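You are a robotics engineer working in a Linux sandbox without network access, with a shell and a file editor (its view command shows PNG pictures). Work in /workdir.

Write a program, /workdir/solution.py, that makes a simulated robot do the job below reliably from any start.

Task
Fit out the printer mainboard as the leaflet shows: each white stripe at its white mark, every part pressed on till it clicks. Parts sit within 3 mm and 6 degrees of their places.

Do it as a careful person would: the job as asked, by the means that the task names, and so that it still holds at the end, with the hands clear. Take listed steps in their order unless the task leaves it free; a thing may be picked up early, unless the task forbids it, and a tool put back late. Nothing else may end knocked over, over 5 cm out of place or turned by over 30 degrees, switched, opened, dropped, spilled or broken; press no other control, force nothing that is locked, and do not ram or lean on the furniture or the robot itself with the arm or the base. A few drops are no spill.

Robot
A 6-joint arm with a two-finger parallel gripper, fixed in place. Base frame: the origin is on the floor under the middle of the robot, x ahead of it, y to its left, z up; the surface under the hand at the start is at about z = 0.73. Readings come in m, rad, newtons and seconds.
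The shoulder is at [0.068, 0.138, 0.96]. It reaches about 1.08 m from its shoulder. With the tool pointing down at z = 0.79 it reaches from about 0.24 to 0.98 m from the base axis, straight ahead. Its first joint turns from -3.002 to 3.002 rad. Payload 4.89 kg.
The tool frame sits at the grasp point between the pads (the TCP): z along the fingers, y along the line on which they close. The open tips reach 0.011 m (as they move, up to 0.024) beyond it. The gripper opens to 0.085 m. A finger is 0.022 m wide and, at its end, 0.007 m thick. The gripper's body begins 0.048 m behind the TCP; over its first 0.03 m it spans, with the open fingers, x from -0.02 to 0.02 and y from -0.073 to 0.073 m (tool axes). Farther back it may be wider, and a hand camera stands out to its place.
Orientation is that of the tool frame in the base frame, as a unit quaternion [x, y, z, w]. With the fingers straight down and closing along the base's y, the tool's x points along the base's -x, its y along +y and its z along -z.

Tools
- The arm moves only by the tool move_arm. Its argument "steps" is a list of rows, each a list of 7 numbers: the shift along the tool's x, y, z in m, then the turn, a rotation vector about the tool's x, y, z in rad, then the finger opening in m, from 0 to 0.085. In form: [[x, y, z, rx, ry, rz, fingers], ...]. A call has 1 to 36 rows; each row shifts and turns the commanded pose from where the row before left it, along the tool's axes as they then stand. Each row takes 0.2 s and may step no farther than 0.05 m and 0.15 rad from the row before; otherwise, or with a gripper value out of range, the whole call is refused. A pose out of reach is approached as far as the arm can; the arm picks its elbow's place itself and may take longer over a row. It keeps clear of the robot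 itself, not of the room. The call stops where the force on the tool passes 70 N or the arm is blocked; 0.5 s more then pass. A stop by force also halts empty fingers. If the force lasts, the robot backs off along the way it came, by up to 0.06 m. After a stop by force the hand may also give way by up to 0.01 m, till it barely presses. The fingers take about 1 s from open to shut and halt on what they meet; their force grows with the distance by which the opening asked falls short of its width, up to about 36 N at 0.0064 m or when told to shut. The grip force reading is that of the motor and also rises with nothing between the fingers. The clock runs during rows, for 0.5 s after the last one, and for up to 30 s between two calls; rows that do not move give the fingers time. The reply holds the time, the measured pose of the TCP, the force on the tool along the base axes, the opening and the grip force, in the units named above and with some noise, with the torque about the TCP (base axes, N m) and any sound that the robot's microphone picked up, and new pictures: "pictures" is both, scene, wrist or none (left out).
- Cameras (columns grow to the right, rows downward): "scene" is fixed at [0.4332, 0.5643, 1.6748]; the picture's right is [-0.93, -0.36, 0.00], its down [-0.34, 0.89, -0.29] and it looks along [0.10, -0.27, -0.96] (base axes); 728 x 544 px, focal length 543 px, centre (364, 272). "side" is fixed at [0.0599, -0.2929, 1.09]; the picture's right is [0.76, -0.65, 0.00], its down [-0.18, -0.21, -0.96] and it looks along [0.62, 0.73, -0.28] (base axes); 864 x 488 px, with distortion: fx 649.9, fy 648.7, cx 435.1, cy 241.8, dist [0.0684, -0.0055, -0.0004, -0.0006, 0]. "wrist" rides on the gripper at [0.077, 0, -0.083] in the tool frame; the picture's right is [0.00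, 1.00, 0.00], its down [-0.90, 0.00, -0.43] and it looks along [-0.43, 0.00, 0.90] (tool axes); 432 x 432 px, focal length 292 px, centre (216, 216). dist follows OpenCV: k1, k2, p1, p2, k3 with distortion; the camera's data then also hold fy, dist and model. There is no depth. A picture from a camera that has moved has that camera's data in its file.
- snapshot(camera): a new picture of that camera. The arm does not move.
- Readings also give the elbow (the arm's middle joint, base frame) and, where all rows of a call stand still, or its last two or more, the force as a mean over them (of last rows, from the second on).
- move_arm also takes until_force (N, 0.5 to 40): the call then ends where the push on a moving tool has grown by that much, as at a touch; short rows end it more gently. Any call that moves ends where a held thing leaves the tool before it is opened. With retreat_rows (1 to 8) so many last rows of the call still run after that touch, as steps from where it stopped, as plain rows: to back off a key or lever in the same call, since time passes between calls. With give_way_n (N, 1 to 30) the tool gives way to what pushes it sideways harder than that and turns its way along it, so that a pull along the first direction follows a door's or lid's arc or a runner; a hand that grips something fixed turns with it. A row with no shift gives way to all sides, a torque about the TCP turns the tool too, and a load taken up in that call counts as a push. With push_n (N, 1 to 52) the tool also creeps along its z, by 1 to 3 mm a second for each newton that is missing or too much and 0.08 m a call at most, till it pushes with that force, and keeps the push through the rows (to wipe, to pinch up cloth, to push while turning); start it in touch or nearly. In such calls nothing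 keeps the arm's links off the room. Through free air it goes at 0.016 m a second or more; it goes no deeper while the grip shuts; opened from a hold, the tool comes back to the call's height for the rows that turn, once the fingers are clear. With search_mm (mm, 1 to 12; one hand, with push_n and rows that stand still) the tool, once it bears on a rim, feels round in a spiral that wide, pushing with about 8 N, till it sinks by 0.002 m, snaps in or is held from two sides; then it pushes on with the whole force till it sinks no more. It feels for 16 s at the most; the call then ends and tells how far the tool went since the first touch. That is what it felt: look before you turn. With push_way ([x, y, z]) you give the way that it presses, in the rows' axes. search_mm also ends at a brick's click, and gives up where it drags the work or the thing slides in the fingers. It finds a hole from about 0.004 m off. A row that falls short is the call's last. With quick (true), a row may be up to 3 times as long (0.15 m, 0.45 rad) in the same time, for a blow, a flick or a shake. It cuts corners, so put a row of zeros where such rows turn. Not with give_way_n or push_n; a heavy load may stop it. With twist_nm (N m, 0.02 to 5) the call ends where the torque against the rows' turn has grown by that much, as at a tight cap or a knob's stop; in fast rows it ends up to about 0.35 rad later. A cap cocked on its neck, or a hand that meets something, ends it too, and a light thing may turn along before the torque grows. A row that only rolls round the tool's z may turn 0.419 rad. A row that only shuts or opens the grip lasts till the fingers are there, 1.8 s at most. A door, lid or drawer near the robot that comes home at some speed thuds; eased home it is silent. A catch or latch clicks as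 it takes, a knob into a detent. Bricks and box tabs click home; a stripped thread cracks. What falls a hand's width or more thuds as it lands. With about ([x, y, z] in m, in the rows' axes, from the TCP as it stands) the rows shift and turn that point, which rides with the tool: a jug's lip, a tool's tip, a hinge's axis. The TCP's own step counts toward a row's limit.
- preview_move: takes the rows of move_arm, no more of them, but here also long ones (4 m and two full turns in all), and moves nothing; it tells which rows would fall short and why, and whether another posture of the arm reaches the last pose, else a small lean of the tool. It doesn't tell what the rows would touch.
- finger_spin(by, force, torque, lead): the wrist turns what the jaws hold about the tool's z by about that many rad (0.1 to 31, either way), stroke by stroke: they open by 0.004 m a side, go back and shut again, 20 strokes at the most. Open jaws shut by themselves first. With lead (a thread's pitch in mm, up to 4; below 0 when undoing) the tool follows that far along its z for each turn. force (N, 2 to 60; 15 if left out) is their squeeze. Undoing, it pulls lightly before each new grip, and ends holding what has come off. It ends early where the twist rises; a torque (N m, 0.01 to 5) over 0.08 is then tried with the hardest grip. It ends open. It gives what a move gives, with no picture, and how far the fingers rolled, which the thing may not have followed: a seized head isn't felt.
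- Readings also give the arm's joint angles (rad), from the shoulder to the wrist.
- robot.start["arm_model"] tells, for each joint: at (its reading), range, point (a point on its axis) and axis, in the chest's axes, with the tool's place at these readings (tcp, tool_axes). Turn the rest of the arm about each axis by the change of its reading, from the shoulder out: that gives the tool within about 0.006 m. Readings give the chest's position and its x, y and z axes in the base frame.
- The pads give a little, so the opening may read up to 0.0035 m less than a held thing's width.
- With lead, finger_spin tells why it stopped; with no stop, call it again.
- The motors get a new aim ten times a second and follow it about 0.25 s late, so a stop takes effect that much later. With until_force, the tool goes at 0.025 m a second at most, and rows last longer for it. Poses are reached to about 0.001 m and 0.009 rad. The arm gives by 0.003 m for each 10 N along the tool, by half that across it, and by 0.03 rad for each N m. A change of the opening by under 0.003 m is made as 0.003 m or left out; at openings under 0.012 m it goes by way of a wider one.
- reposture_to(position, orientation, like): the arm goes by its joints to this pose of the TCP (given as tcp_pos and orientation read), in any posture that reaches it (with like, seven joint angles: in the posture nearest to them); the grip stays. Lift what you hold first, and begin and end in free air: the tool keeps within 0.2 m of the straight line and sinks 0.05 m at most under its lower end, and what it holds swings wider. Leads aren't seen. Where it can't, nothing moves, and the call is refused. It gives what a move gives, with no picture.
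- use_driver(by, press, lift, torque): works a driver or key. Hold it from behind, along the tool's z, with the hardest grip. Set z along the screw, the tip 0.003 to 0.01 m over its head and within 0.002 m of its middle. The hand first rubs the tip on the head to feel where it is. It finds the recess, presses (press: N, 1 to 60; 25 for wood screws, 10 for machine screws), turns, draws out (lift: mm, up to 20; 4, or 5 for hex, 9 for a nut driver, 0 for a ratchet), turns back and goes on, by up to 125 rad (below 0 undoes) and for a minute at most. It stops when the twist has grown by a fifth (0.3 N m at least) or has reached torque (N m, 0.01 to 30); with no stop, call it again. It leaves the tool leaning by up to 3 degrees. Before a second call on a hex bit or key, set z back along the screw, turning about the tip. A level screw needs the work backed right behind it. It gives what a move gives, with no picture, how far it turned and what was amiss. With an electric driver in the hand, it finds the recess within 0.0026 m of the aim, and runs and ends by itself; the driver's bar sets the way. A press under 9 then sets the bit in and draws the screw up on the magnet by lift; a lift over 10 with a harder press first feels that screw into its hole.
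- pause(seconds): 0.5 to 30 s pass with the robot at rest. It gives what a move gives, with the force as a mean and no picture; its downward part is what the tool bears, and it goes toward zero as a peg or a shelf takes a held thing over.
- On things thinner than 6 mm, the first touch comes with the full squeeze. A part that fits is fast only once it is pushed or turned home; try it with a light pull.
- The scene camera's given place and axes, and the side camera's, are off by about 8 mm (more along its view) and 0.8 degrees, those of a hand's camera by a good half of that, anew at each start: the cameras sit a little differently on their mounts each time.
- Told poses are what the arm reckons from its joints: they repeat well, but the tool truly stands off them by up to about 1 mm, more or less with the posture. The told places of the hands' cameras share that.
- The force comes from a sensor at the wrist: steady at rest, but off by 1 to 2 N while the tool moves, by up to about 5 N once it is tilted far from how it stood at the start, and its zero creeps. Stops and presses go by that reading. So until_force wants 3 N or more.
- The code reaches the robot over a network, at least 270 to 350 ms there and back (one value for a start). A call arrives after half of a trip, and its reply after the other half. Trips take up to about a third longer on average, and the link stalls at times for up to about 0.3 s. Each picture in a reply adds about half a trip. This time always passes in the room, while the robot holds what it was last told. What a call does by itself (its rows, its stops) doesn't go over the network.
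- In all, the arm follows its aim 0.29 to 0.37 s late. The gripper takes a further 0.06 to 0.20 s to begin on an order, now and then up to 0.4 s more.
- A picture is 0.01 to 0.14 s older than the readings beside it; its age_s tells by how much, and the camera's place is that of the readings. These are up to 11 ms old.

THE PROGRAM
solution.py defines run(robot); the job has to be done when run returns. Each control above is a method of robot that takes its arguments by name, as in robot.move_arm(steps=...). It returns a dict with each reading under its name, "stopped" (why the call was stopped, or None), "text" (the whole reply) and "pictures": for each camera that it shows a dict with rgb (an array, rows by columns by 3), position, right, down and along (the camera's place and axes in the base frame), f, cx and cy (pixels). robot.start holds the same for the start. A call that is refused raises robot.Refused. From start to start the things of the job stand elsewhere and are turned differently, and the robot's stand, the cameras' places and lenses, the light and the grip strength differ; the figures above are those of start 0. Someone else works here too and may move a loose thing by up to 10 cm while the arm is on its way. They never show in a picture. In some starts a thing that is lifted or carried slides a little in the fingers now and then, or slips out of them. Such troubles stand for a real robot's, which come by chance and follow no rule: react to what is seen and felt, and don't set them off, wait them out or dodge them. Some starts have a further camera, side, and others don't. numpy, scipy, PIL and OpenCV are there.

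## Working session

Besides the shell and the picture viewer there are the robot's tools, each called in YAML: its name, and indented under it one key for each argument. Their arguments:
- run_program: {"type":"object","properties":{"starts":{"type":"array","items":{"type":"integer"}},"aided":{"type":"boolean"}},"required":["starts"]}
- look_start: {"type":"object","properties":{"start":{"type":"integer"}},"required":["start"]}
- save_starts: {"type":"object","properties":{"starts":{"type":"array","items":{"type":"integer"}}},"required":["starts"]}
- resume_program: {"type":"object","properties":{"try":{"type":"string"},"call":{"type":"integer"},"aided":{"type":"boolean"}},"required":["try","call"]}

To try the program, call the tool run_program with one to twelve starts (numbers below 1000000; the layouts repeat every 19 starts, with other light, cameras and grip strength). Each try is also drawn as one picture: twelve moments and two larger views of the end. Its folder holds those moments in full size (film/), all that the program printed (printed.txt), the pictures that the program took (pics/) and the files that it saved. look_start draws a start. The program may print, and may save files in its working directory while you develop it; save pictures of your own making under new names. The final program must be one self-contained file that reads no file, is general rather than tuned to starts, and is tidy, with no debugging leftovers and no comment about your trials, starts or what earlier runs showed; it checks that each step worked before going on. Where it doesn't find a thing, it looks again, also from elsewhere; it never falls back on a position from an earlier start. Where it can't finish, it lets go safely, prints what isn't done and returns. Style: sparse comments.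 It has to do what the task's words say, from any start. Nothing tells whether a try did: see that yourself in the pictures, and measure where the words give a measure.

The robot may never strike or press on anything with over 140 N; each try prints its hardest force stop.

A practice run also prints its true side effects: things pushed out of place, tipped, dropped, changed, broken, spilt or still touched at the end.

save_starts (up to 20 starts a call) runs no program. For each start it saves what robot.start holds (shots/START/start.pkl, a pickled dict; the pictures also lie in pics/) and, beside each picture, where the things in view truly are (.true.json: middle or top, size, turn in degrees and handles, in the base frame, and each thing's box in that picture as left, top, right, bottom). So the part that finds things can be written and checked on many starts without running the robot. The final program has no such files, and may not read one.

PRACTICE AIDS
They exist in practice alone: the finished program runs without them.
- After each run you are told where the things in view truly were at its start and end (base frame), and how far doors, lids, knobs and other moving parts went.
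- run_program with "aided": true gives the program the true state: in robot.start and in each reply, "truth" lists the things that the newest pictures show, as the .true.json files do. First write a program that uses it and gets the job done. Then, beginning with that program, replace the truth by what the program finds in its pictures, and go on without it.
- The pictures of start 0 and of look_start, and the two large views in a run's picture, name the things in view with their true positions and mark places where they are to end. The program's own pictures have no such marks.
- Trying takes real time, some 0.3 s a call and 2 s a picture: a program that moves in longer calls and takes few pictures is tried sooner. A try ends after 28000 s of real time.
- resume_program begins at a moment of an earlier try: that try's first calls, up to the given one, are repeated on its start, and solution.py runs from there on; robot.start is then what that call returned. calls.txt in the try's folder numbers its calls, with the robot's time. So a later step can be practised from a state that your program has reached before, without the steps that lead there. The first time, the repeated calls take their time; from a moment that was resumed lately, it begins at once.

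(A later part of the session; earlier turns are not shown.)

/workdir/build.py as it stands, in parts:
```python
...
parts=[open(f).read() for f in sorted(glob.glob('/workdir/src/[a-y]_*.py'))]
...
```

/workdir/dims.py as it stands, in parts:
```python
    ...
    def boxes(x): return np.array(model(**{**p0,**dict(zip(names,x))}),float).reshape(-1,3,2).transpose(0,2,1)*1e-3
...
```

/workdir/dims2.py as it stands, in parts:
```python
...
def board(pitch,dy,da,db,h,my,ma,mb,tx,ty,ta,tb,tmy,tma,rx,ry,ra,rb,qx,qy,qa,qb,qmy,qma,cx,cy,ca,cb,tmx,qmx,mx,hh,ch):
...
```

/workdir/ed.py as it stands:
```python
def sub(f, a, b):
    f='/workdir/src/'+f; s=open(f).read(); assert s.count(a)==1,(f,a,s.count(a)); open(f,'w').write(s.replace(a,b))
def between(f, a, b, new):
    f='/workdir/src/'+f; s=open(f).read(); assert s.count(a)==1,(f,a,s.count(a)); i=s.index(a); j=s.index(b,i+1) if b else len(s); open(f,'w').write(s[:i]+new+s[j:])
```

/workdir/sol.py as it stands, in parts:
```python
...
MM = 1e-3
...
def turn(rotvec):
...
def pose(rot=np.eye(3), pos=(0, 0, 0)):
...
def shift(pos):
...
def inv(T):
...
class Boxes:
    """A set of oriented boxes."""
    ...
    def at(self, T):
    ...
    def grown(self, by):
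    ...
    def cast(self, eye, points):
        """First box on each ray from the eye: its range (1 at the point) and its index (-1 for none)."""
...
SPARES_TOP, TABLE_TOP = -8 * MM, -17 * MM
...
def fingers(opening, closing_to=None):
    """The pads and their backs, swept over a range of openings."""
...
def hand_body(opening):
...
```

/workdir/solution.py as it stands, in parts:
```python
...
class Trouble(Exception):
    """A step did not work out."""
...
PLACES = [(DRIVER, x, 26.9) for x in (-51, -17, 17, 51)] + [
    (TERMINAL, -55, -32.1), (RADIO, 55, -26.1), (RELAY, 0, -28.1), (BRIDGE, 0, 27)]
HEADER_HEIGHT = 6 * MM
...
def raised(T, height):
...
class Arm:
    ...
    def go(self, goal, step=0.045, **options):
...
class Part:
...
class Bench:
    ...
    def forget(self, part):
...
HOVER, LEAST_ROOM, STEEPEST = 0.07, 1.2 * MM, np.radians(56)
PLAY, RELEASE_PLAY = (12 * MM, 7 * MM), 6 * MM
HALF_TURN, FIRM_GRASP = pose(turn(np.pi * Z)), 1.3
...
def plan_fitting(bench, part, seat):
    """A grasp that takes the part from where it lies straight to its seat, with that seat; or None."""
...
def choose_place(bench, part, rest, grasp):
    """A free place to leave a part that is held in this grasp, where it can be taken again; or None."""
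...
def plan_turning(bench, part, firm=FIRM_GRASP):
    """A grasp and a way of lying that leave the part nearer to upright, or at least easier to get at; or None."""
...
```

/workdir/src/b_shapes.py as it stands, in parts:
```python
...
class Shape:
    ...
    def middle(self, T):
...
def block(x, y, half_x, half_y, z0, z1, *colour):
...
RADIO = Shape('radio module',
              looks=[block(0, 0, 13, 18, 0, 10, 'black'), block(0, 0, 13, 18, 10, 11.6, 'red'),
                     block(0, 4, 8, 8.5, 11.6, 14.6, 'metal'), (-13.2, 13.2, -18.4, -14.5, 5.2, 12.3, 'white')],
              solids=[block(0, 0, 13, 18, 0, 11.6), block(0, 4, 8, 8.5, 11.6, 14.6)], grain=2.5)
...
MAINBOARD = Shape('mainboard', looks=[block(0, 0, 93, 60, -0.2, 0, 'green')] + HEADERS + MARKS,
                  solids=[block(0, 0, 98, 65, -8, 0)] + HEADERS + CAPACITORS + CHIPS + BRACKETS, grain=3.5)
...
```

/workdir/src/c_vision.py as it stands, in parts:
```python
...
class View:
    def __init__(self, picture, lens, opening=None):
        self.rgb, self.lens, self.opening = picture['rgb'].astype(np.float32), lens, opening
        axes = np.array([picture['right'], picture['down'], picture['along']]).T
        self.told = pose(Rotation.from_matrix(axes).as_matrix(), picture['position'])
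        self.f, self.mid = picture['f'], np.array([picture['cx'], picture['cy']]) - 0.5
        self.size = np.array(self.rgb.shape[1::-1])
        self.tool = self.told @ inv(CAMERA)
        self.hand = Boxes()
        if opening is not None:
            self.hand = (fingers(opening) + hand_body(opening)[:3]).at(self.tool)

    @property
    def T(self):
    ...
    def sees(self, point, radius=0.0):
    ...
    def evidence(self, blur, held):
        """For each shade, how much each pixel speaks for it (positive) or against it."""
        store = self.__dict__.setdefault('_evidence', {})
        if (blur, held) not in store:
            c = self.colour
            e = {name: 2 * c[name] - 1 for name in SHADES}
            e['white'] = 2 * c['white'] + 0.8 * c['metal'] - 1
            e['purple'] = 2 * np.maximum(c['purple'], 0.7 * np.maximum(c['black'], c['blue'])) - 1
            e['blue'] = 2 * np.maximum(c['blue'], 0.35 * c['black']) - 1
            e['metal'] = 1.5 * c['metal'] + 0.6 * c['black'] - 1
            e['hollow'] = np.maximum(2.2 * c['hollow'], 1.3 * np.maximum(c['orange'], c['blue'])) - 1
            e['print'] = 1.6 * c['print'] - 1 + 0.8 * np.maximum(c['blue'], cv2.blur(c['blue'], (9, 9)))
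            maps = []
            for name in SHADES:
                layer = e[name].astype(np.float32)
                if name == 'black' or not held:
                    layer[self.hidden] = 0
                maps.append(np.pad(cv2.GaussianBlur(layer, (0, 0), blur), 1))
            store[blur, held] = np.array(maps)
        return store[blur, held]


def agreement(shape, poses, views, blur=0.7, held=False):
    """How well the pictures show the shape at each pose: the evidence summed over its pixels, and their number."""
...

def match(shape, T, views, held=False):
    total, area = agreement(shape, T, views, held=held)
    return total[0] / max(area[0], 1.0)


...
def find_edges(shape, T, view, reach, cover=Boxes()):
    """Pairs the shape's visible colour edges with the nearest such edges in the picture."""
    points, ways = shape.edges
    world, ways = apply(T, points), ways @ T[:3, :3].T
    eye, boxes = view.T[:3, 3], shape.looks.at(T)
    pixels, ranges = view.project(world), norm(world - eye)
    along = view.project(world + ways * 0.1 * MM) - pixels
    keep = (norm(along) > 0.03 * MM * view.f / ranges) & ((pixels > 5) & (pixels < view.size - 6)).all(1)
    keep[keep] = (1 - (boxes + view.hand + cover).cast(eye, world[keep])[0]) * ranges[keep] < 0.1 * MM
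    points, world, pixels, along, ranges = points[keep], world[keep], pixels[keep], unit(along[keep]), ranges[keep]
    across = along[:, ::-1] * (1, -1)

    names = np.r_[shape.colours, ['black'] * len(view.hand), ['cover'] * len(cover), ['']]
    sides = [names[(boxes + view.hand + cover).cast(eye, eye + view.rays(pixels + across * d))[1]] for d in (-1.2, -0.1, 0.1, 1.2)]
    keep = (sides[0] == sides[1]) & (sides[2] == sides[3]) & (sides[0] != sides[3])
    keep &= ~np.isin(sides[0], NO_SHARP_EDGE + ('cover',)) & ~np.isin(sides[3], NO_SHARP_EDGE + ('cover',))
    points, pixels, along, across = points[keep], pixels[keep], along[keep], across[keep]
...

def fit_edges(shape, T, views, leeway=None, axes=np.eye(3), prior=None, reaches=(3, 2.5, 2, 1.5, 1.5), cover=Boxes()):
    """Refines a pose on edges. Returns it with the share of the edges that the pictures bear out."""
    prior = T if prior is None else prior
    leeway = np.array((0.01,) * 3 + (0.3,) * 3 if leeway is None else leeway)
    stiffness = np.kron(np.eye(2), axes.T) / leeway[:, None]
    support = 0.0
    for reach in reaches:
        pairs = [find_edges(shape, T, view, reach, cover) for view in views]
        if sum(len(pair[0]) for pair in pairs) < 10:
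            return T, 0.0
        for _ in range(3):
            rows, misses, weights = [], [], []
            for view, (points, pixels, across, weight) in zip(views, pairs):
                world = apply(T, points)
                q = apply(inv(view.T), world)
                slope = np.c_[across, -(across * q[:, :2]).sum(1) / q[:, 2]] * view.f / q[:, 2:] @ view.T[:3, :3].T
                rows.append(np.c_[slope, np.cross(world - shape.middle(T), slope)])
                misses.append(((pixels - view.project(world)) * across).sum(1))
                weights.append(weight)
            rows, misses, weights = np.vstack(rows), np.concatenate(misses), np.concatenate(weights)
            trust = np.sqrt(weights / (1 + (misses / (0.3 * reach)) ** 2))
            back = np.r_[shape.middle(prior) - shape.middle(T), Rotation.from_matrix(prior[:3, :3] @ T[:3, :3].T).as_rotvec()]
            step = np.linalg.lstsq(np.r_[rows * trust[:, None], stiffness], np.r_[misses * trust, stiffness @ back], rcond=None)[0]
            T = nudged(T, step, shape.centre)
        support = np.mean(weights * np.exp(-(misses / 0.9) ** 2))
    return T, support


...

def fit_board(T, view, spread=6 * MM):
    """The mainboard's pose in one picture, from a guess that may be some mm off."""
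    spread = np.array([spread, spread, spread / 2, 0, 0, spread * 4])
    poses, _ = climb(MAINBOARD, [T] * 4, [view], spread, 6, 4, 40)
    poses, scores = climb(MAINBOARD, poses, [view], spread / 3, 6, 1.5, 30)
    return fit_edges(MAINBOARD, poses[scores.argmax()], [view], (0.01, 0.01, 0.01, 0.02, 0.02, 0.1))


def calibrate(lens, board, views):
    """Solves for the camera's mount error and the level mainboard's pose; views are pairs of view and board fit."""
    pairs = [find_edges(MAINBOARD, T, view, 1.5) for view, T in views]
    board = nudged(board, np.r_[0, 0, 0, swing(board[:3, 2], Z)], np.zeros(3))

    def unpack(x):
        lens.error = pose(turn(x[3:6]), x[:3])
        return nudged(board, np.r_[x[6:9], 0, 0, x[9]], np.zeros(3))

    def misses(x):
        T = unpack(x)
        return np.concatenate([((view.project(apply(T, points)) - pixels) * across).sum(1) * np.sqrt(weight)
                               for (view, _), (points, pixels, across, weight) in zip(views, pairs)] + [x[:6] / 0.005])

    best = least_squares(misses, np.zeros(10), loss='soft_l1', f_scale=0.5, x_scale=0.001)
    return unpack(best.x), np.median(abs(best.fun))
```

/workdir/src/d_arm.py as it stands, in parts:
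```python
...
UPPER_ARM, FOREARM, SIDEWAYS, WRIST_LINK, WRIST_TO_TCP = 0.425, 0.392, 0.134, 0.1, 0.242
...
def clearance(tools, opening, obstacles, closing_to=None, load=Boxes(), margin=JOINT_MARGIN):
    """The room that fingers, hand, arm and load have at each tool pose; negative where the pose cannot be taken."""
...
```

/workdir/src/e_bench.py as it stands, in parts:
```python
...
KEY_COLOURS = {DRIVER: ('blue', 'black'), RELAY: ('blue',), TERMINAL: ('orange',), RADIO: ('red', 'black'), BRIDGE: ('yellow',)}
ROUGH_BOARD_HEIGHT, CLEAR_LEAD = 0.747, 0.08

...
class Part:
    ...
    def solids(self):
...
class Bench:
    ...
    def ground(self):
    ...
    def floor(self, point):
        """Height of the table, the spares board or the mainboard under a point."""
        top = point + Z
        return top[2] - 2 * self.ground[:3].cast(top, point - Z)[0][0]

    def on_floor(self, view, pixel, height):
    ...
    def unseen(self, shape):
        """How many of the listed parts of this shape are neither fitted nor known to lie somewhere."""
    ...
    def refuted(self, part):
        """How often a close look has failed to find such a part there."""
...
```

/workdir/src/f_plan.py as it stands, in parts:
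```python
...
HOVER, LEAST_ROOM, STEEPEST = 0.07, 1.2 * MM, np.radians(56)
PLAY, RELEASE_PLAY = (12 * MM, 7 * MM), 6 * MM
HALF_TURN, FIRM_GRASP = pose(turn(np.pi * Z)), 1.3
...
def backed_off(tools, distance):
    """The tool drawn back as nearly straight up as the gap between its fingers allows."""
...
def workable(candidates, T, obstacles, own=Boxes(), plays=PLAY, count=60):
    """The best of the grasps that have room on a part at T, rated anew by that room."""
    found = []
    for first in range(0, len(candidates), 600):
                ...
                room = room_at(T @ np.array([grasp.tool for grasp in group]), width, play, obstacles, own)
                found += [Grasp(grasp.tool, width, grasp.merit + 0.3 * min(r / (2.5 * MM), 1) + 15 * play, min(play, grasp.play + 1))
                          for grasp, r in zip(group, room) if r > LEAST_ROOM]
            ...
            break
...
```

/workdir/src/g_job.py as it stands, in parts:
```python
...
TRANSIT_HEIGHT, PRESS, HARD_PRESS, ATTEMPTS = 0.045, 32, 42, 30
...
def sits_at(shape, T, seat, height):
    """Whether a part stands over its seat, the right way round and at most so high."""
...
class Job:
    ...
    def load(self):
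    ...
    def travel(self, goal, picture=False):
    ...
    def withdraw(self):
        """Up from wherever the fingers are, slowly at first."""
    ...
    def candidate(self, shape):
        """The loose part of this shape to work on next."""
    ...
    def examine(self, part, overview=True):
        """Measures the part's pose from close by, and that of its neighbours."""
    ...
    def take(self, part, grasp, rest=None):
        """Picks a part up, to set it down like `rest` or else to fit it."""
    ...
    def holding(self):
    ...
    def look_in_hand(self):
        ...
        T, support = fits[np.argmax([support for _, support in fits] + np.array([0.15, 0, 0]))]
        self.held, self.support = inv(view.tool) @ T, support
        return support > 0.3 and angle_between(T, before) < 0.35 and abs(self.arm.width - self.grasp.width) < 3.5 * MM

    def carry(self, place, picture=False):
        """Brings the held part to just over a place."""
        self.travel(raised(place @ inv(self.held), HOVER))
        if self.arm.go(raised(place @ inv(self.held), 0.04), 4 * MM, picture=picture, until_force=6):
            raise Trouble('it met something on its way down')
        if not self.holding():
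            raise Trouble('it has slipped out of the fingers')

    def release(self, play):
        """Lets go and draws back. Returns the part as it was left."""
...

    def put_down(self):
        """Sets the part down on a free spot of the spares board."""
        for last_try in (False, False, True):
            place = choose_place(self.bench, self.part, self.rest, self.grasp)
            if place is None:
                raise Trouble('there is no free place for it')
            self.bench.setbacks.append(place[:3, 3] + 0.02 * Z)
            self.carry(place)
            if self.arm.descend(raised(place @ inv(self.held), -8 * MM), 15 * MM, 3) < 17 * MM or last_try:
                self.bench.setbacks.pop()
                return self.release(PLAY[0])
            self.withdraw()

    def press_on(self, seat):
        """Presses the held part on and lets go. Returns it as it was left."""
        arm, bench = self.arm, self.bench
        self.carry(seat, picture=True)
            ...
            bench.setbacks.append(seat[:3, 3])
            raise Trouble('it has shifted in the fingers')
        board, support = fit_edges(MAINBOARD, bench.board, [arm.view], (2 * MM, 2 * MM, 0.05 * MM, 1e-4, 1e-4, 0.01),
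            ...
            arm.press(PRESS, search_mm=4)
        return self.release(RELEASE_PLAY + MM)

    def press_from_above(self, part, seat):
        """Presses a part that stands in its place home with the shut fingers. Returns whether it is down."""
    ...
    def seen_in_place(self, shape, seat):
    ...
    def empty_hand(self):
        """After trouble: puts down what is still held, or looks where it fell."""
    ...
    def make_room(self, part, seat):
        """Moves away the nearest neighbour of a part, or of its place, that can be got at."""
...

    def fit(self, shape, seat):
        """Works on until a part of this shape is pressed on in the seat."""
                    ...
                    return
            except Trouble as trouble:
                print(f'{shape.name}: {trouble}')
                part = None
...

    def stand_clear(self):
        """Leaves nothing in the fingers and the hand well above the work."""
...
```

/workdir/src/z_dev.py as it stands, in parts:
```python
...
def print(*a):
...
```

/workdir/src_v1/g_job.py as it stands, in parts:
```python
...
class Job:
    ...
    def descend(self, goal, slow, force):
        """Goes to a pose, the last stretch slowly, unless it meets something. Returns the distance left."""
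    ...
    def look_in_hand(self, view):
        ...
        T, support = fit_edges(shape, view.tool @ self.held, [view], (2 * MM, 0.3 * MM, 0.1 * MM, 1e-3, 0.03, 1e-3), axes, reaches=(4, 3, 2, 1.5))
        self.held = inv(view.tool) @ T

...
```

View /workdir/m.png

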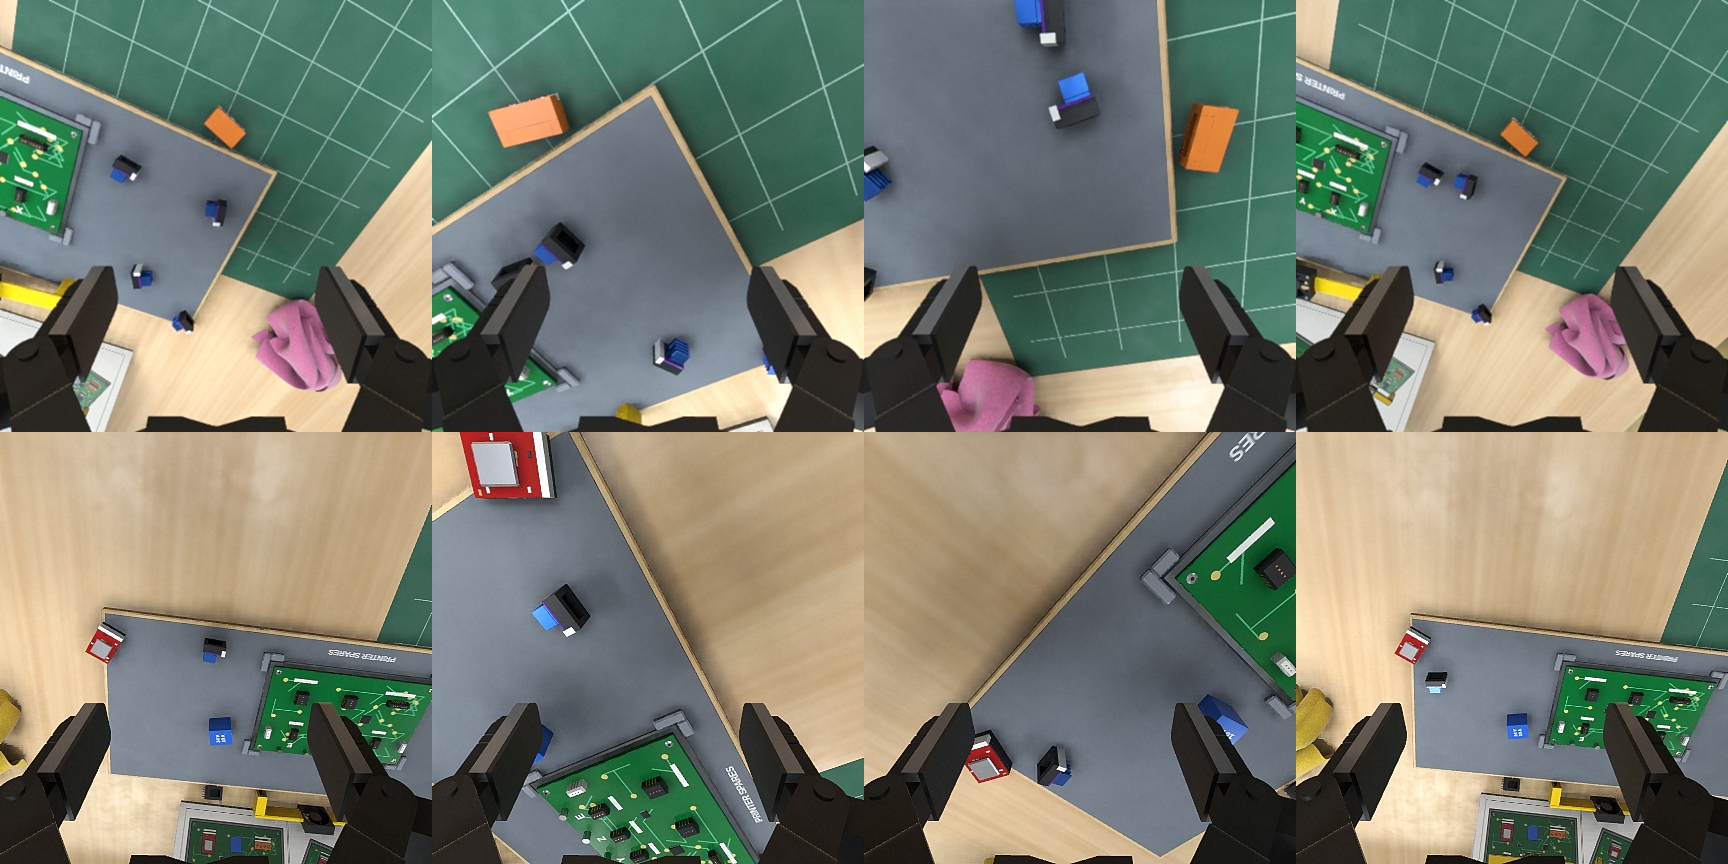

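```bash
cd /workdir && cp -r src src_v2 && cat > e1.py <<'E'
from ed import *
sub('g_job.py',"self.held, self.support = inv(view.tool) @ T, support","self.held = inv(view.tool) @ T")
sub('f_plan.py',"15 * play, min(play, grasp.play + 1))","15 * play, play)")
sub('e_bench.py',"ROUGH_BOARD_HEIGHT, CLEAR_LEAD = 0.747, 0.08","ROUGH_BOARD_HEIGHT, CLEAR_LEAD = 0.73 - TABLE_TOP, 0.08")
sub('e_bench.py',"""        top = point + Z
        return top[2] - 2 * self.ground[:3].cast(top, point - Z)[0][0]
""","""        top = point + Z
        return max(top[2] - 2 * self.ground[:3].cast(top, point - Z)[0][0], self.board[2, 3] + TABLE_TOP)
""")
sub('c_vision.py',"""        self.hand = Boxes()
        if opening is not None:
            self.hand = (fingers(opening) + hand_body(opening)[:3]).at(self.tool)
""","""        self.hand = (fingers(opening) + hand_body(opening)[:3]).at(self.tool)
        self.maps = {}
""")
sub('c_vision.py',"""    def __init__(self, picture, lens, opening=None):
        self.rgb, self.lens, self.opening = picture['rgb'].astype(np.float32), lens, opening
""","""    \"\"\"A picture of the wrist camera.\"\"\"

    def __init__(self, picture, lens, opening):
        self.rgb, self.lens = picture['rgb'].astype(np.float32), lens
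""")
sub('c_vision.py',"""        store = self.__dict__.setdefault('_evidence', {})
        if (blur, held) not in store:
""","""        if (blur, held) not in self.maps:
""")
sub('c_vision.py',"""            store[blur, held] = np.array(maps)
        return store[blur, held]
""","""            self.maps[blur, held] = np.array(maps)
        return self.maps[blur, held]
""")
sub('c_vision.py',"""def match(shape, T, views, held=False):
    total, area = agreement(shape, T, views, held=held)
""","""def match(shape, T, views):
    total, area = agreement(shape, T, views)
""")
sub('c_vision.py',"def fit_edges(shape, T, views, leeway=None, axes=np.eye(3), prior=None, reaches=(3, 2.5, 2, 1.5, 1.5), cover=Boxes()):",
 "def fit_edges(shape, T, views, leeway=(0.01, 0.01, 0.01, 0.3, 0.3, 0.3), axes=np.eye(3), reaches=(3, 2.5, 2, 1.5, 1.5), cover=Boxes()):")
sub('c_vision.py',"""    prior = T if prior is None else prior
    leeway = np.array((0.01,) * 3 + (0.3,) * 3 if leeway is None else leeway)
    stiffness = np.kron(np.eye(2), axes.T) / leeway[:, None]
    support = 0.0
""","""    prior, support = T, 0.0
    stiffness = np.kron(np.eye(2), axes.T) / np.array(leeway)[:, None]
""")
sub('c_vision.py',"def fit_board(T, view, spread=6 * MM):","def fit_board(T, view):")
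sub('c_vision.py',"    spread = np.array([spread, spread, spread / 2, 0, 0, spread * 4])\n","    spread = np.array([6 * MM, 6 * MM, 3 * MM, 0, 0, 0.024])\n")
E
python3 e1.py; grep -n "prior=\|match(.*held\|\.opening\b" src/[a-f]*.py | head -20; grep -n "calibrate" src/*.py
python3 - <<'E'
import pickle,glob,numpy as np,json
for f in sorted(glob.glob('/workdir/shots/*/start.pkl'),key=lambda f:int(f.split('/')[-2])):
    s=pickle.load(open(f,'rb')); m=s['arm_model']
    j=m['joints'] if isinstance(m,dict) and 'joints' in m else m
    print(f.split('/')[-2], s.get('chest position', s.get('chest_position')), s['tcp_pos'], str(j)[:170], s['pictures']['wrist']['f'], s['pictures']['wrist']['rgb'].shape)
E
```

```text
src/d_arm.py:76:        self.robot, self.lens, self.opening = robot, Lens(), OPEN
src/d_arm.py:94:                reply = self.robot.move_arm(steps=[[*row, self.opening] for row in rows[first:first + 36]], pictures=shot, **options)
src/d_arm.py:125:        self.opening = float(np.clip(opening, 0, OPEN))
src/c_vision.py:275:def calibrate(lens, board, views):
src/g_job.py:70:        """Finds the mainboard, calibrates the wrist camera on it and measures the leaflet's stand."""
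src/g_job.py:92:            raise Trouble('the camera could not be calibrated on the mainboard')
src/g_job.py:93:        board = self.bench.board = calibrate(arm.lens, fits[0][1], fits)[0]
0 [-0.0, 0.0001, 0.96] [0.5505, 0.1071, 0.9785] {'at': [-0.05463, 0.06388, 0.0, 1.93697, 2.00207, 1.57184, -0.05463], 'range': [[-2.96706, 2.96706], [-1.65806, 1.95477], [0.0, 0.0], [0.03491, 2.86234], [-1.15192, 4.764 291.9 (432, 432, 3)
1 [-0.0, 0.0, 0.96] [0.3487, 0.2634, 1.0153] {'at': [0.38834, -0.25691, 0.0, 2.12162, 1.86366, 1.56923, 0.38764], 'range': [[-2.96706, 2.96706], [-1.65806, 1.95477], [0.0, 0.0], [0.03491, 2.86234], [-1.15192, 4.7647 291.9 (432, 432, 3)
2 [0.0001, 0.0, 0.96] [0.5604, 0.0043, 1.048] {'at': [-0.26302, 0.00401, 0.0, 1.8113, 1.81567, 1.57045, -0.26302], 'range': [[-2.96706, 2.96706], [-1.65806, 1.95477], [0.0, 0.0], [0.03491, 2.86234], [-1.15192, 4.7647 291.9 (432, 432, 3)
3 [-0.0, 0.0, 0.9599] [0.2274, 0.498, 1.0064] {'at': [0.9889, 0.09425, 0.0, 1.82736, 1.92178, 1.57149, 0.98908], 'range': [[-2.96706, 2.96706], [-1.65806, 1.95477], [0.0, 0.0], [0.03491, 2.86234], [-1.15192, 4.76475] 291.9 (432, 432, 3)
4 [-0.0001, 0.0001, 0.9599] [0.6063, 0.0711, 1.0465] {'at': [-0.11711, 0.12689, 0.0, 1.68302, 1.80781, 1.56992, -0.11676], 'range': [[-2.96706, 2.96706], [-1.65806, 1.95477], [0.0, 0.0], [0.03491, 2.86234], [-1.15192, 4.764 291.9 (432, 432, 3)
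5 [0.0001, -0.0001, 0.96] [0.4871, 0.3661, 1.0255] {'at': [0.46757, 0.1672, 0.0, 1.6914, 1.85703, 1.56992, 0.4667], 'range': [[-2.96706, 2.96706], [-1.65806, 1.95477], [0.0, 0.0], [0.03491, 2.86234], [-1.15192, 4.76475],  291.9 (432, 432, 3)
6 [0.0002, 0.0001, 0.96] [0.5571, -0.0623, 1.0735] {'at': [-0.39549, -0.00716, 0.0, 1.75615, 1.74882, 1.57062, -0.39514], 'range': [[-2.96706, 2.96706], [-1.65806, 1.95477], [0.0, 0.0], [0.03491, 2.86234], [-1.15192, 4.76 291.9 (432, 432, 3)
7 [0.0, -0.0001, 0.9601] [0.3968, 0.3533, 0.9974] {'at': [0.52953, 0.01309, 0.0, 1.93819, 1.95041, 1.56818, 0.52953], 'range': [[-2.96706, 2.96706], [-1.65806, 1.95477], [0.0, 0.0], [0.03491, 2.86234], [-1.15192, 4.76475 291.9 (432, 432, 3)
8 [0.0, 0.0001, 0.96] [0.1888, 0.5841, 1.0666] {'at': [1.12783, 0.22881, 0.0, 1.50901, 1.73765, 1.57062, 1.12818], 'range': [[-2.96706, 2.96706], [-1.65806, 1.95477], [0.0, 0.0], [0.03491, 2.86234], [-1.15192, 4.76475 291.9 (432, 432, 3)
9 [-0.0, 0.0, 0.9601] [0.536, 0.3272, 1.057] {'at': [0.36757, 0.18361, 0.0, 1.5893, 1.77308, 1.5708, 0.36739], 'range': [[-2.96706, 2.96706], [-1.65806, 1.95477], [0.0, 0.0], [0.03491, 2.86234], [-1.15192, 4.76475], 291.9 (432, 432, 3)
10 [-0.0, 0.0002, 0.9602] [0.3132, 0.341, 1.0637] {'at': [0.61174, -0.19443, 0.0, 1.94831, 1.75336, 1.5708, 0.61069], 'range': [[-2.96706, 2.96706], [-1.65806, 1.95477], [0.0, 0.0], [0.03491, 2.86234], [-1.15192, 4.76475 291.9 (432, 432, 3)
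11 [0.0001, 0.0001, 0.9599] [0.5579, 0.0542, 1.009] {'at': [-0.16249, 0.03299, 0.0, 1.88618, 1.91986, 1.5701, -0.16197], 'range': [[-2.96706, 2.96706], [-1.65806, 1.95477], [0.0, 0.0], [0.03491, 2.86234], [-1.15192, 4.7647 291.9 (432, 432, 3)
12 [0.0, 0.0002, 0.9601] [0.5552, -0.0798, 1.0839] {'at': [-0.43057, -0.01082, 0.0, 1.73329, 1.72351, 1.57027, -0.43005], 'range': [[-2.96706, 2.96706], [-1.65806, 1.95477], [0.0, 0.0], [0.03491, 2.86234], [-1.15192, 4.76 291.9 (432, 432, 3)
13 [0.0003, -0.0002, 0.96] [0.4597, 0.3378, 0.9843] {'at': [0.44296, 0.10996, 0.0, 1.86977, 1.97816, 1.57167, 0.44384], 'range': [[-2.96706, 2.96706], [-1.65806, 1.95477], [0.0, 0.0], [0.03491, 2.86234], [-1.15192, 4.76475 291.9 (432, 432, 3)
14 [-0.0001, 0.0001, 0.96] [0.4804, -0.0265, 0.9741] {'at': [-0.38659, -0.13265, 0.0, 2.1382, 2.00538, 1.57097, -0.38711], 'range': [[-2.96706, 2.96706], [-1.65806, 1.95477], [0.0, 0.0], [0.03491, 2.86234], [-1.15192, 4.764 291.9 (432, 432, 3)
15 [0.0002, -0.0001, 0.9599] [0.1769, 0.5697, 1.0408] {'at': [1.13603, 0.20281, 0.0, 1.60884, 1.81095, 1.5708, 1.13621], 'range': [[-2.96706, 2.96706], [-1.65806, 1.95477], [0.0, 0.0], [0.03491, 2.86234], [-1.15192, 4.76475] 291.9 (432, 432, 3)
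16 [-0.0, 0.0001, 0.9597] [0.3941, 0.2988, 1.0339] {'at': [0.42569, -0.11694, 0.0, 1.96175, 1.84411, 1.5701, 0.42551], 'range': [[-2.96706, 2.96706], [-1.65806, 1.95477], [0.0, 0.0], [0.03491, 2.86234], [-1.15192, 4.76475 291.9 (432, 432, 3)
17 [-0.0002, -0.0, 0.9599] [0.3254, 0.3021, 1.0264] {'at': [0.50981, -0.23544, 0.0, 2.07764, 1.84377, 1.57027, 0.50981], 'range': [[-2.96706, 2.96706], [-1.65806, 1.95477], [0.0, 0.0], [0.03491, 2.86234], [-1.15192, 4.7647 291.9 (432, 432, 3)
18 [0.0002, -0.0, 0.9601] [0.2796, 0.3688, 1.0495] {'at': [0.71576, -0.17558, 0.0, 1.96943, 1.79263, 1.57045, 0.71558], 'range': [[-2.96706, 2.96706], [-1.65806, 1.95477], [0.0, 0.0], [0.03491, 2.86234], [-1.15192, 4.7647 291.9 (432, 432, 3)
```

```bash
cd /workdir && cat > e2.py <<'E'
from ed import *
sub('c_vision.py',"    return unpack(best.x), np.median(abs(best.fun))\n","    return unpack(best.x)\n")
sub('g_job.py',"calibrate(arm.lens, fits[0][1], fits)[0]","calibrate(arm.lens, fits[0][1], fits)")
between('g_job.py',"    def carry(self","    def release(",'''    def carry(self, place, picture=False):
        """Brings the held part to just over a place."""
        self.travel(raised(place @ inv(self.held), HOVER))
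        if self.arm.go(raised(place @ inv(self.held), 0.04), 4 * MM, picture=picture, until_force=6):
            raise Trouble(f'the {self.part.shape.name} met something on its way down')
        if not self.holding():
            raise Trouble(f'the {self.part.shape.name} has slipped out of the fingers')

''')
between('g_job.py',"    def put_down(self","    def press_on(",'''    def put_down(self):
        """Sets the part down on a free spot of the spares board. Returns it as it was left."""
        for last_try in (False, False, True):
            place = choose_place(self.bench, self.part, self.rest, self.grasp)
            if place is None:
                raise Trouble(f'there is no free spot for the {self.part.shape.name}')
            try:
                self.carry(place)
                if self.arm.descend(raised(place @ inv(self.held), -8 * MM), 15 * MM, 3) < 17 * MM or last_try:
                    return self.release(PLAY[0])
                self.withdraw()
            finally:
                if self.part:
                    self.bench.setbacks.append(place[:3, 3])

''')
sub('g_job.py',"raise Trouble('it has shifted in the fingers')","raise Trouble(f'the {self.part.shape.name} has shifted in the fingers')")
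between('g_job.py',"    def fit(self, shape","    def stand_clear(",'''    def advance(self, part, seat, firm):
        """One step toward fitting a measured part. Returns the part, if its place is known, and whether it is on."""
        if sits_at(part.shape, part.T, seat, HEADER_HEIGHT - MM) and self.press_from_above(part, seat):
            return part, True
        if plan := plan_fitting(self.bench, part, seat):
            grasp, end = plan
            self.take(part, grasp)
            self.press_on(end)
            return part, self.arm.clicks > 0 and self.seen_in_place(part.shape, end)
        if plan := plan_turning(self.bench, part, firm):
            self.take(part, *plan)
            return self.put_down(), False
        self.make_room(part, seat)
        return None, False

    def fit(self, shape, seat):
        """Works on until a part of this shape is pressed on in the seat."""
        part = None
        for attempt in range(ATTEMPTS):
            try:
                self.empty_hand()
                part = self.examine(part, overview=False) if part else self.examine(self.candidate(shape))
                part, done = self.advance(part, seat, FIRM_GRASP - 0.06 * min(attempt, 8))
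            except Trouble as trouble:
                print(f'Looking again: {trouble}')
                part, done = None, False
            if done:
                self.bench.fitted.append(Part(shape, seat))
                self.bench.forget(part)
                return
        raise Trouble(f'the {shape.name} could not be fitted')

''')
sub('g_job.py','''        """Presses the held part on and lets go. Returns it as it was left."""''','''        """Presses the held part on and lets go."""''')
sub('g_job.py',"        return self.release(RELEASE_PLAY + MM)\n","        self.release(RELEASE_PLAY + MM)\n")
sub('g_job.py',"""    except Trouble as trouble:
        left = PLACES""","""    except Exception as trouble:
        left = PLACES""")
E
python3 e2.py && python3 build.py final && cat > t_unused.py <<'E'
import ast,collections,re
src=open('solution.py').read(); t=ast.parse(src)
loads=collections.Counter()
for n in ast.walk(t):
    if isinstance(n,ast.Name) and isinstance(n.ctx,ast.Load): loads[n.id]+=1
    if isinstance(n,ast.Attribute) and isinstance(n.ctx,ast.Load): loads[n.attr]+=1
for n in ast.walk(t):
    if isinstance(n,(ast.FunctionDef,ast.ClassDef)) and not loads[n.name] and not n.name.startswith('__'): print('unused def',n.name)
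    if isinstance(n,ast.Attribute) and isinstance(n.ctx,ast.Store) and not loads[n.attr]: print('unused attr',n.attr)
    if isinstance(n,(ast.Import,ast.ImportFrom)):
        for a in n.names:
            if not loads[a.asname or a.name]: print('unused import',a.name)
    if isinstance(n,ast.FunctionDef):
        l={m.id for m in ast.walk(n) if isinstance(m,ast.Name) and isinstance(m.ctx,ast.Load)}
        s={m.id for m in ast.walk(n) if isinstance(m,ast.Name) and isinstance(m.ctx,ast.Store)}|{a.arg for a in n.args.args}
        if s-l-{'_','self'}: print('unused local',n.name,s-l-{'_','self'})
for n in t.body:
    if isinstance(n,ast.Assign):
        for m in ast.walk(n):
            if isinstance(m,ast.Name) and isinstance(m.ctx,ast.Store) and not loads[m.id]: print('unused global',m.id)
import builtins
defined={m.id for m in ast.walk(t) if isinstance(m,ast.Name) and isinstance(m.ctx,ast.Store)}|{m.name for m in ast.walk(t) if isinstance(m,(ast.FunctionDef,ast.ClassDef,ast.ExceptHandler))}|{m.arg for m in ast.walk(t) if isinstance(m,ast.arg)}|{a.asname or a.name for m in ast.walk(t) if isinstance(m,(ast.Import,ast.ImportFrom)) for a in m.names}
print('undefined',{m.id for m in ast.walk(t) if isinstance(m,ast.Name)}-defined-set(dir(builtins)))
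print('lines',len(src.split('\n')),'longest',sorted(len(l) for l in src.split('\n'))[-12:])
print([l.strip() for l in src.split('\n') if '#' in l and '-----' not in l])
print(re.findall(r'open\(|pickle|truth',src))
E
python3 t_unused.py; cat t_reg.py | head -30
```

```text
unused def run
undefined set()
lines 1511 longest [128, 130, 130, 130, 131, 131, 131, 133, 134, 135, 139, 140]
["# The leaflet's steps in their order, with each part's place on the mainboard.", "# What it stands on, in the mainboard's frame.", "tool: np.ndarray  # in the part's frame", "# The part in the fingers, its pose in the tool's frame, the grasp, and how it is to lie if put down.", '# Moving about', '# Finding things', '# Handling']
[]
from lg import *
import glob,sys,os,time
from multiprocessing import Pool
def one(run):
    LOG,views,bench=load(run); EV=pickle.load(open(f'runs/{run}/ev.pkl','rb')); rng=np.random.default_rng(1); out=[]
    tb=[t for _,_,r in LOG for t in r.get('truth',[]) if t['name']=='printer mainboard'][0]; off=bench.board[:3,3]-tb['centre']
    for e in EV:
        if e[0]!='exam' or (len(sys.argv)>2 and e[2][:3] not in sys.argv[2:]): continue
        sh=SH[e[2]]; vs=[views[k] for k in (e[1]-1,e[1]) if k in views]
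        if len(vs)<2: continue
        t=min([t for t in LOG[e[1]-1][2]['truth'] if t['name']==e[2]],key=lambda t:norm(t['centre']-sh.middle(e[3])))
        t0=time.process_time()
        cover=sum((SH[n].solids.at(T) for n,T in e[5]),Boxes())
        T,lead=search(sh,sh.middle(e[3])+rng.normal(size=3)*2.5*MM,vs,bench.ground,cover); dt=time.process_time()-t0
        p=Part(sh,T); bench.settle(p,vs); T=p.T
        ang=min(angle_between(T,e[3]@w) for w in (np.eye(4),HALF_TURN)[:1+sh.symmetric])
        out.append((run,e[1],e[2][:3],lead,tilt(T)-t['tilt'],norm(boxmid(sh,T)-off-t['centre'])*1e3,np.degrees(ang),t['tilt'],dt))
        for v in vs: v.__dict__.pop('_evidence',0); v.__dict__.pop('colour',0)
    return out
if __name__=='__main__':
    runs=[r for r in sorted(os.path.basename(p) for p in glob.glob('runs/'+sys.argv[1]+'*')) if os.path.exists(f'runs/{r}/ev.pkl')]
    R=sum(Pool(2).map(one,runs,1),[])
    for r in R:
        if r[3]<0.18 or abs(r[4])>3 or r[5]>1.8 or r[6]>8: print('%s %d %s lead %.2f dtilt %.1f err %.1f dang %.0f t%s'%r[:8])
    for n in set(r[2] for r in R): a=np.array([r[3:] for r in R if r[2]==n],float); print(n,len(a),'lead min %.2f med %.2f'%(a[:,0].min(),np.median(a[:,0])),'dtilt rms %.1f err %.2f time %.1f'%(np.sqrt((a[:,1]**2).mean()),a[:,2].mean(),a[:,5].mean()))
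```

```bash
cd /workdir && sed -i "s/v.__dict__.pop('_evidence',0)/v.maps.clear()/" t_reg.py && awk 'length>124 {print FILENAME":"FNR": "$0}' src/[a-g]*.py
```

```text
src/b_shapes.py:106:     block(0, -28.1, 7, 8, 0, 5.7, 'black'), block(-83, 27, 3.3, 7.3, 0, 5.7, 'white'), block(83, 27, 3.3, 7.3, 0, 5.7, 'white')]
src/c_vision.py:3: SHADES = ('black', 'white', 'blue', 'purple', 'orange', 'red', 'yellow', 'green', 'metal', 'port', 'screw', 'print', 'hollow')
src/c_vision.py:129:             u, v = [np.clip(q[:, k] * zoom + np.float32(view.mid[k] + 1.5), 0, view.size[k] + 1).astype(np.int32) for k in (0, 1)]
src/c_vision.py:183:     sides = [names[(boxes + view.hand + cover).cast(eye, eye + view.rays(pixels + across * d))[1]] for d in (-1.2, -0.1, 0.1, 1.2)]
src/c_vision.py:194:         return sum(cv2.remap(image, (at + along[:, None] * k).astype(np.float32), None, cv2.INTER_LINEAR) for k in (-1, 0, 1)) / 3
src/c_vision.py:212: def fit_edges(shape, T, views, leeway=(0.01, 0.01, 0.01, 0.3, 0.3, 0.3), axes=np.eye(3), reaches=(3, 2.5, 2, 1.5, 1.5), cover=Boxes()):
src/c_vision.py:231:             back = np.r_[shape.middle(prior) - shape.middle(T), Rotation.from_matrix(prior[:3, :3] @ T[:3, :3].T).as_rotvec()]
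src/c_vision.py:232:             step = np.linalg.lstsq(np.r_[rows * trust[:, None], stiffness], np.r_[misses * trust, stiffness @ back], rcond=None)[0]
src/d_arm.py:10:     """For each tool pose: whether the arm reaches it, its heading minus the wrist's roll, and points along its last links."""
src/d_arm.py:20:     lean = np.arctan2((bend * out).sum(1), bend[:, 2]) - np.arctan2(FOREARM * np.sin(flex), UPPER_ARM + FOREARM * np.cos(flex))
src/d_arm.py:23:     spare = np.min([flex - 0.25, 2.8 - flex, nod - 0.4, 3.5 - nod, 3.05 - abs(roll), 1.3 - np.arcsin(abs((z * side).sum(1)).clip(0, 1))], 0)
src/d_arm.py:94:                 reply = self.robot.move_arm(steps=[[*row, self.opening] for row in rows[first:first + 36]], pictures=shot, **options)
src/e_bench.py:3: KEY_COLOURS = {DRIVER: ('blue', 'black'), RELAY: ('blue',), TERMINAL: ('orange',), RADIO: ('red', 'black'), BRIDGE: ('yellow',)}
src/e_bench.py:72:             paper = [v.colour['metal'][tuple(v.project(p).round().astype(int)[::-1])] for v in views for p in line if v.sees(p)]
src/e_bench.py:120:         return sum(loose, MAINBOARD.solids.at(self.board) + self.mounted + self.leaflet.grown((10 * MM, 0, 2 * MM)) + self.cloths)
src/e_bench.py:166:                     yield Boxes(pose(turn(np.radians(angle) * Z), (*middle, table)), (size[0] / 2, size[1] / 2, 0.065)), pixels
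src/f_plan.py:60:         tools, area, touch = np.r_[tools[enough], tools[enough] @ HALF_TURN], np.tile(area[enough], 2), np.tile(touch[enough], (2, 1))
src/f_plan.py:65:         merit = (np.sqrt(np.minimum(area / ((120 if pressing else 70) * MM ** 2), 1)) - lever / 0.08 - centred / 0.06 - 0.3 * slant
src/f_plan.py:86:             room[still] = np.minimum(room[still], clearance(backed_off(tools[still], distance), width + play, obstacles + own))
src/f_plan.py:113:         for grasp in workable(workable(candidates, end, obstacles, plays=(RELEASE_PLAY + MM,), count=300), part.T, obstacles, part.solids):
src/f_plan.py:123:     poses = (bench.board @ shift(spots)[:, None] @ pose(turn(np.arange(12)[:, None] * np.pi / 6 * Z)) @ rest).reshape(-1, 4, 4)
src/f_plan.py:148:         ways = sum((clearance(batch @ g.tool, g.width + PLAY[0], obstacles) > LEAST_ROOM for g in onward), np.zeros(len(batch)))
src/g_job.py:52:         sides = sorted(itertools.product(np.radians(np.arange(-150, 151, 15)), np.radians((0, -10, 10, 22)), (0, 0.03, 0.07)),
src/g_job.py:119:             return [part for part in parts[:len(parts) + min(bench.unseen(shape), 0)] if part.sure or bench.refuted(part) < 2]
```

```bash
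cd /workdir && cat > e3.py <<'E'
from ed import *
sub('b_shapes.py',"""    block(0, -28.1, 7, 8, 0, 5.7, 'black'), block(-83, 27, 3.3, 7.3, 0, 5.7, 'white'), block(83, 27, 3.3, 7.3, 0, 5.7, 'white')]
""","""    block(0, -28.1, 7, 8, 0, 5.7, 'black')] + [block(x, 27, 3.3, 7.3, 0, 5.7, 'white') for x in (-83, 83)]
""")
sub('c_vision.py',"'green', 'metal', 'port', 'screw', 'print', 'hollow')\nNO_SHARP","'green',\n          'metal', 'port', 'screw', 'print', 'hollow')\nNO_SHARP")
sub('c_vision.py',"view.size[k] + 1).astype(np.int32) for k in (0, 1)]","view.size[k] + 1).astype(np.int32)\n                    for k in (0, 1)]")
sub('c_vision.py',"""    keep[keep] = (1 - (boxes + view.hand + cover).cast(eye, world[keep])[0])""","""    keep[keep] = (1 - boxes.cast(eye, world[keep])[0])""")
sub('c_vision.py',"eye, boxes = view.T[:3, 3], shape.looks.at(T)\n","eye, boxes = view.T[:3, 3], shape.looks.at(T) + view.hand + cover\n")
sub('c_vision.py',"names[(boxes + view.hand + cover).cast(","names[boxes.cast(")
sub('c_vision.py',"""        return sum(cv2.remap(image, (at + along[:, None] * k).astype(np.float32), None, cv2.INTER_LINEAR) for k in (-1, 0, 1)) / 3
""","""        lines = [(at + along[:, None] * k).astype(np.float32) for k in (-1, 0, 1)]
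        return sum(cv2.remap(image, line, None, cv2.INTER_LINEAR) for line in lines) / 3
""")
sub('c_vision.py',"axes=np.eye(3), reaches=(3, 2.5, 2, 1.5, 1.5), cover=Boxes()):","axes=np.eye(3),\n              reaches=(3, 2.5, 2, 1.5, 1.5), cover=Boxes()):")
sub('c_vision.py',"""            back = np.r_[shape.middle(prior) - shape.middle(T), Rotation.from_matrix(prior[:3, :3] @ T[:3, :3].T).as_rotvec()]
            step = np.linalg.lstsq(np.r_[rows * trust[:, None], stiffness], np.r_[misses * trust, stiffness @ back], rcond=None)[0]
""","""            back = np.r_[shape.middle(prior) - shape.middle(T),
                         Rotation.from_matrix(prior[:3, :3] @ T[:3, :3].T).as_rotvec()]
            step = np.linalg.lstsq(np.r_[rows * trust[:, None], stiffness],
                                   np.r_[misses * trust, stiffness @ back], rcond=None)[0]
""")
sub('d_arm.py','"""For each tool pose: whether the arm reaches it, its heading minus the wrist\'s roll, and points along its last links."""','"""For each tool pose: whether it is in reach, the arm\'s heading less the wrist\'s roll, and points on the links."""')
sub('d_arm.py',"""    lean = np.arctan2((bend * out).sum(1), bend[:, 2]) - np.arctan2(FOREARM * np.sin(flex), UPPER_ARM + FOREARM * np.cos(flex))
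    nod = lean + flex""","""    lift = (np.arctan2((bend * out).sum(1), bend[:, 2])
            - np.arctan2(FOREARM * np.sin(flex), UPPER_ARM + FOREARM * np.cos(flex)))
    nod = lift + flex""")
sub('d_arm.py',"""    spare = np.min([flex - 0.25, 2.8 - flex, nod - 0.4, 3.5 - nod, 3.05 - abs(roll), 1.3 - np.arcsin(abs((z * side).sum(1)).clip(0, 1))], 0)
    elbow = UPPER_ARM * (out * np.sin(lean)[:, None] + Z * np.cos(lean)[:, None])
""","""    sway = np.arcsin(abs((z * side).sum(1)).clip(0, 1))
    spare = np.min([flex - 0.25, 2.8 - flex, nod - 0.4, 3.5 - nod, 3.05 - abs(roll), 1.3 - sway], 0)
    elbow = UPPER_ARM * (out * np.sin(lift)[:, None] + Z * np.cos(lift)[:, None])
""")
sub('d_arm.py',"""            try:
                reply = self.robot.move_arm(steps=[[*row, self.opening] for row in rows[first:first + 36]], pictures=shot, **options)
""","""            steps = [[*row, self.opening] for row in rows[first:first + 36]]
            try:
                reply = self.robot.move_arm(steps=steps, pictures=shot, **options)
""")
sub('e_bench.py',"TERMINAL: ('orange',), RADIO:","TERMINAL: ('orange',),\n               RADIO:")
sub('e_bench.py',"[::-1])] for v in views for p in line if v.sees(p)]","[::-1])]\n                     for v in views for p in line if v.sees(p)]")
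sub('e_bench.py',"""        return sum(loose, MAINBOARD.solids.at(self.board) + self.mounted + self.leaflet.grown((10 * MM, 0, 2 * MM)) + self.cloths)
""","""        fixed = MAINBOARD.solids.at(self.board) + self.mounted + self.leaflet.grown((10 * MM, 0, 2 * MM)) + self.cloths
        return sum(loose, fixed)
""")
sub('e_bench.py',"""                    yield Boxes(pose(turn(np.radians(angle) * Z), (*middle, table)), (size[0] / 2, size[1] / 2, 0.065)), pixels
""","""                    frame = pose(turn(np.radians(angle) * Z), (*middle, table))
                    yield Boxes(frame, (size[0] / 2, size[1] / 2, 0.065)), pixels
""")
sub('f_plan.py',"""        tools, area, touch = np.r_[tools[enough], tools[enough] @ HALF_TURN], np.tile(area[enough], 2), np.tile(touch[enough], (2, 1))
""","""        tools = np.r_[tools[enough], tools[enough] @ HALF_TURN]
        area, touch = np.tile(area[enough], 2), np.tile(touch[enough], (2, 1))
""")
sub('f_plan.py',"""        merit = (np.sqrt(np.minimum(area / ((120 if pressing else 70) * MM ** 2), 1)) - lever / 0.08 - centred / 0.06 - 0.3 * slant
                 - 1.2 * np.maximum(slant - np.pi / 4, 0)
""","""        merit = (np.sqrt(np.minimum(area / ((120 if pressing else 70) * MM ** 2), 1)) - lever / 0.08 - centred / 0.06
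                 - 0.3 * slant - 1.2 * np.maximum(slant - np.pi / 4, 0)
""")
sub('f_plan.py',"""            room[still] = np.minimum(room[still], clearance(backed_off(tools[still], distance), width + play, obstacles + own))
""","""            on_the_way = clearance(backed_off(tools[still], distance), width + play, obstacles + own)
            room[still] = np.minimum(room[still], on_the_way)
""")
sub('f_plan.py',"""        for grasp in workable(workable(candidates, end, obstacles, plays=(RELEASE_PLAY + MM,), count=300), part.T, obstacles, part.solids):
""","""        at_seat = workable(candidates, end, obstacles, plays=(RELEASE_PLAY,), count=300)
        for grasp in workable(at_seat, part.T, obstacles, part.solids):
""")
sub('f_plan.py',"PLAY, RELEASE_PLAY = (12 * MM, 7 * MM), 6 * MM","PLAY, RELEASE_PLAY = (12 * MM, 7 * MM), 7 * MM")
sub('g_job.py',"self.release(RELEASE_PLAY + MM)","self.release(RELEASE_PLAY)")
sub('f_plan.py',"""    poses = (bench.board @ shift(spots)[:, None] @ pose(turn(np.arange(12)[:, None] * np.pi / 6 * Z)) @ rest).reshape(-1, 4, 4)
""","""    headings = pose(turn(np.arange(12)[:, None] * np.pi / 6 * Z))
    poses = (bench.board @ shift(spots)[:, None] @ headings @ rest).reshape(-1, 4, 4)
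""")
sub('f_plan.py',"> LEAST_ROOM for g in onward), np.zeros(len(batch)))","> LEAST_ROOM for g in onward),\n                   np.zeros(len(batch)))")
sub('g_job.py',"""        sides = sorted(itertools.product(np.radians(np.arange(-150, 151, 15)), np.radians((0, -10, 10, 22)), (0, 0.03, 0.07)),
                       key=lambda side: abs(side[0]) + 2 * abs(side[1]) + 15 * side[2])
""","""        sides = itertools.product(np.radians(np.arange(-150, 151, 15)), np.radians((0, -10, 10, 22)), (0, 0.03, 0.07))
        sides = sorted(sides, key=lambda side: abs(side[0]) + 2 * abs(side[1]) + 15 * side[2])
""")
sub('g_job.py',"""            return [part for part in parts[:len(parts) + min(bench.unseen(shape), 0)] if part.sure or bench.refuted(part) < 2]
""","""            listed = parts[:len(parts) + min(bench.unseen(shape), 0)]
            return [part for part in listed if part.sure or bench.refuted(part) < 2]
""")
E
python3 e3.py && grep -n RELEASE_PLAY src/*.py && python3 build.py final && python3 t_unused.py && (time timeout 500 python3 t_reg.py 008_start2) 2>&1 | tail -12
```

```text
src/f_plan.py:4:PLAY, RELEASE_PLAY = (12 * MM, 7 * MM), 7 * MM
src/f_plan.py:115:        at_seat = workable(candidates, end, obstacles, plays=(RELEASE_PLAY,), count=300)
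src/g_job.py:264:        self.release(RELEASE_PLAY)
src/g_job.py:297:            self.arm.grip(self.grasp.width + RELEASE_PLAY)
unused def run
undefined set()
lines 1530 longest [120, 120, 120, 121, 121, 121, 122, 122, 122, 122, 122, 123]
["# The leaflet's steps in their order, with each part's place on the mainboard.", "# What it stands on, in the mainboard's frame.", "tool: np.ndarray  # in the part's frame", "# The part in the fingers, its pose in the tool's frame, the grasp, and how it is to lie if put down.", '# Moving about', '# Finding things', '# Handling']
[]
ste 34 lead min 0.26 med 0.42 dtilt rms 0.2 err 0.63 time 1.8
rad 6 lead min 0.54 med 0.61 dtilt rms 0.0 err 0.45 time 2.1
fan 4 lead min 0.40 med 0.42 dtilt rms 0.0 err 0.62 time 2.5
bed 4 lead min 0.21 med 0.24 dtilt rms 0.1 err 0.55 time 1.4
ter 5 lead min 0.42 med 0.46 dtilt rms 0.0 err 0.62 time 2.5

real	0m54.796s
user	1m42.622s
sys	0m1.759s
```

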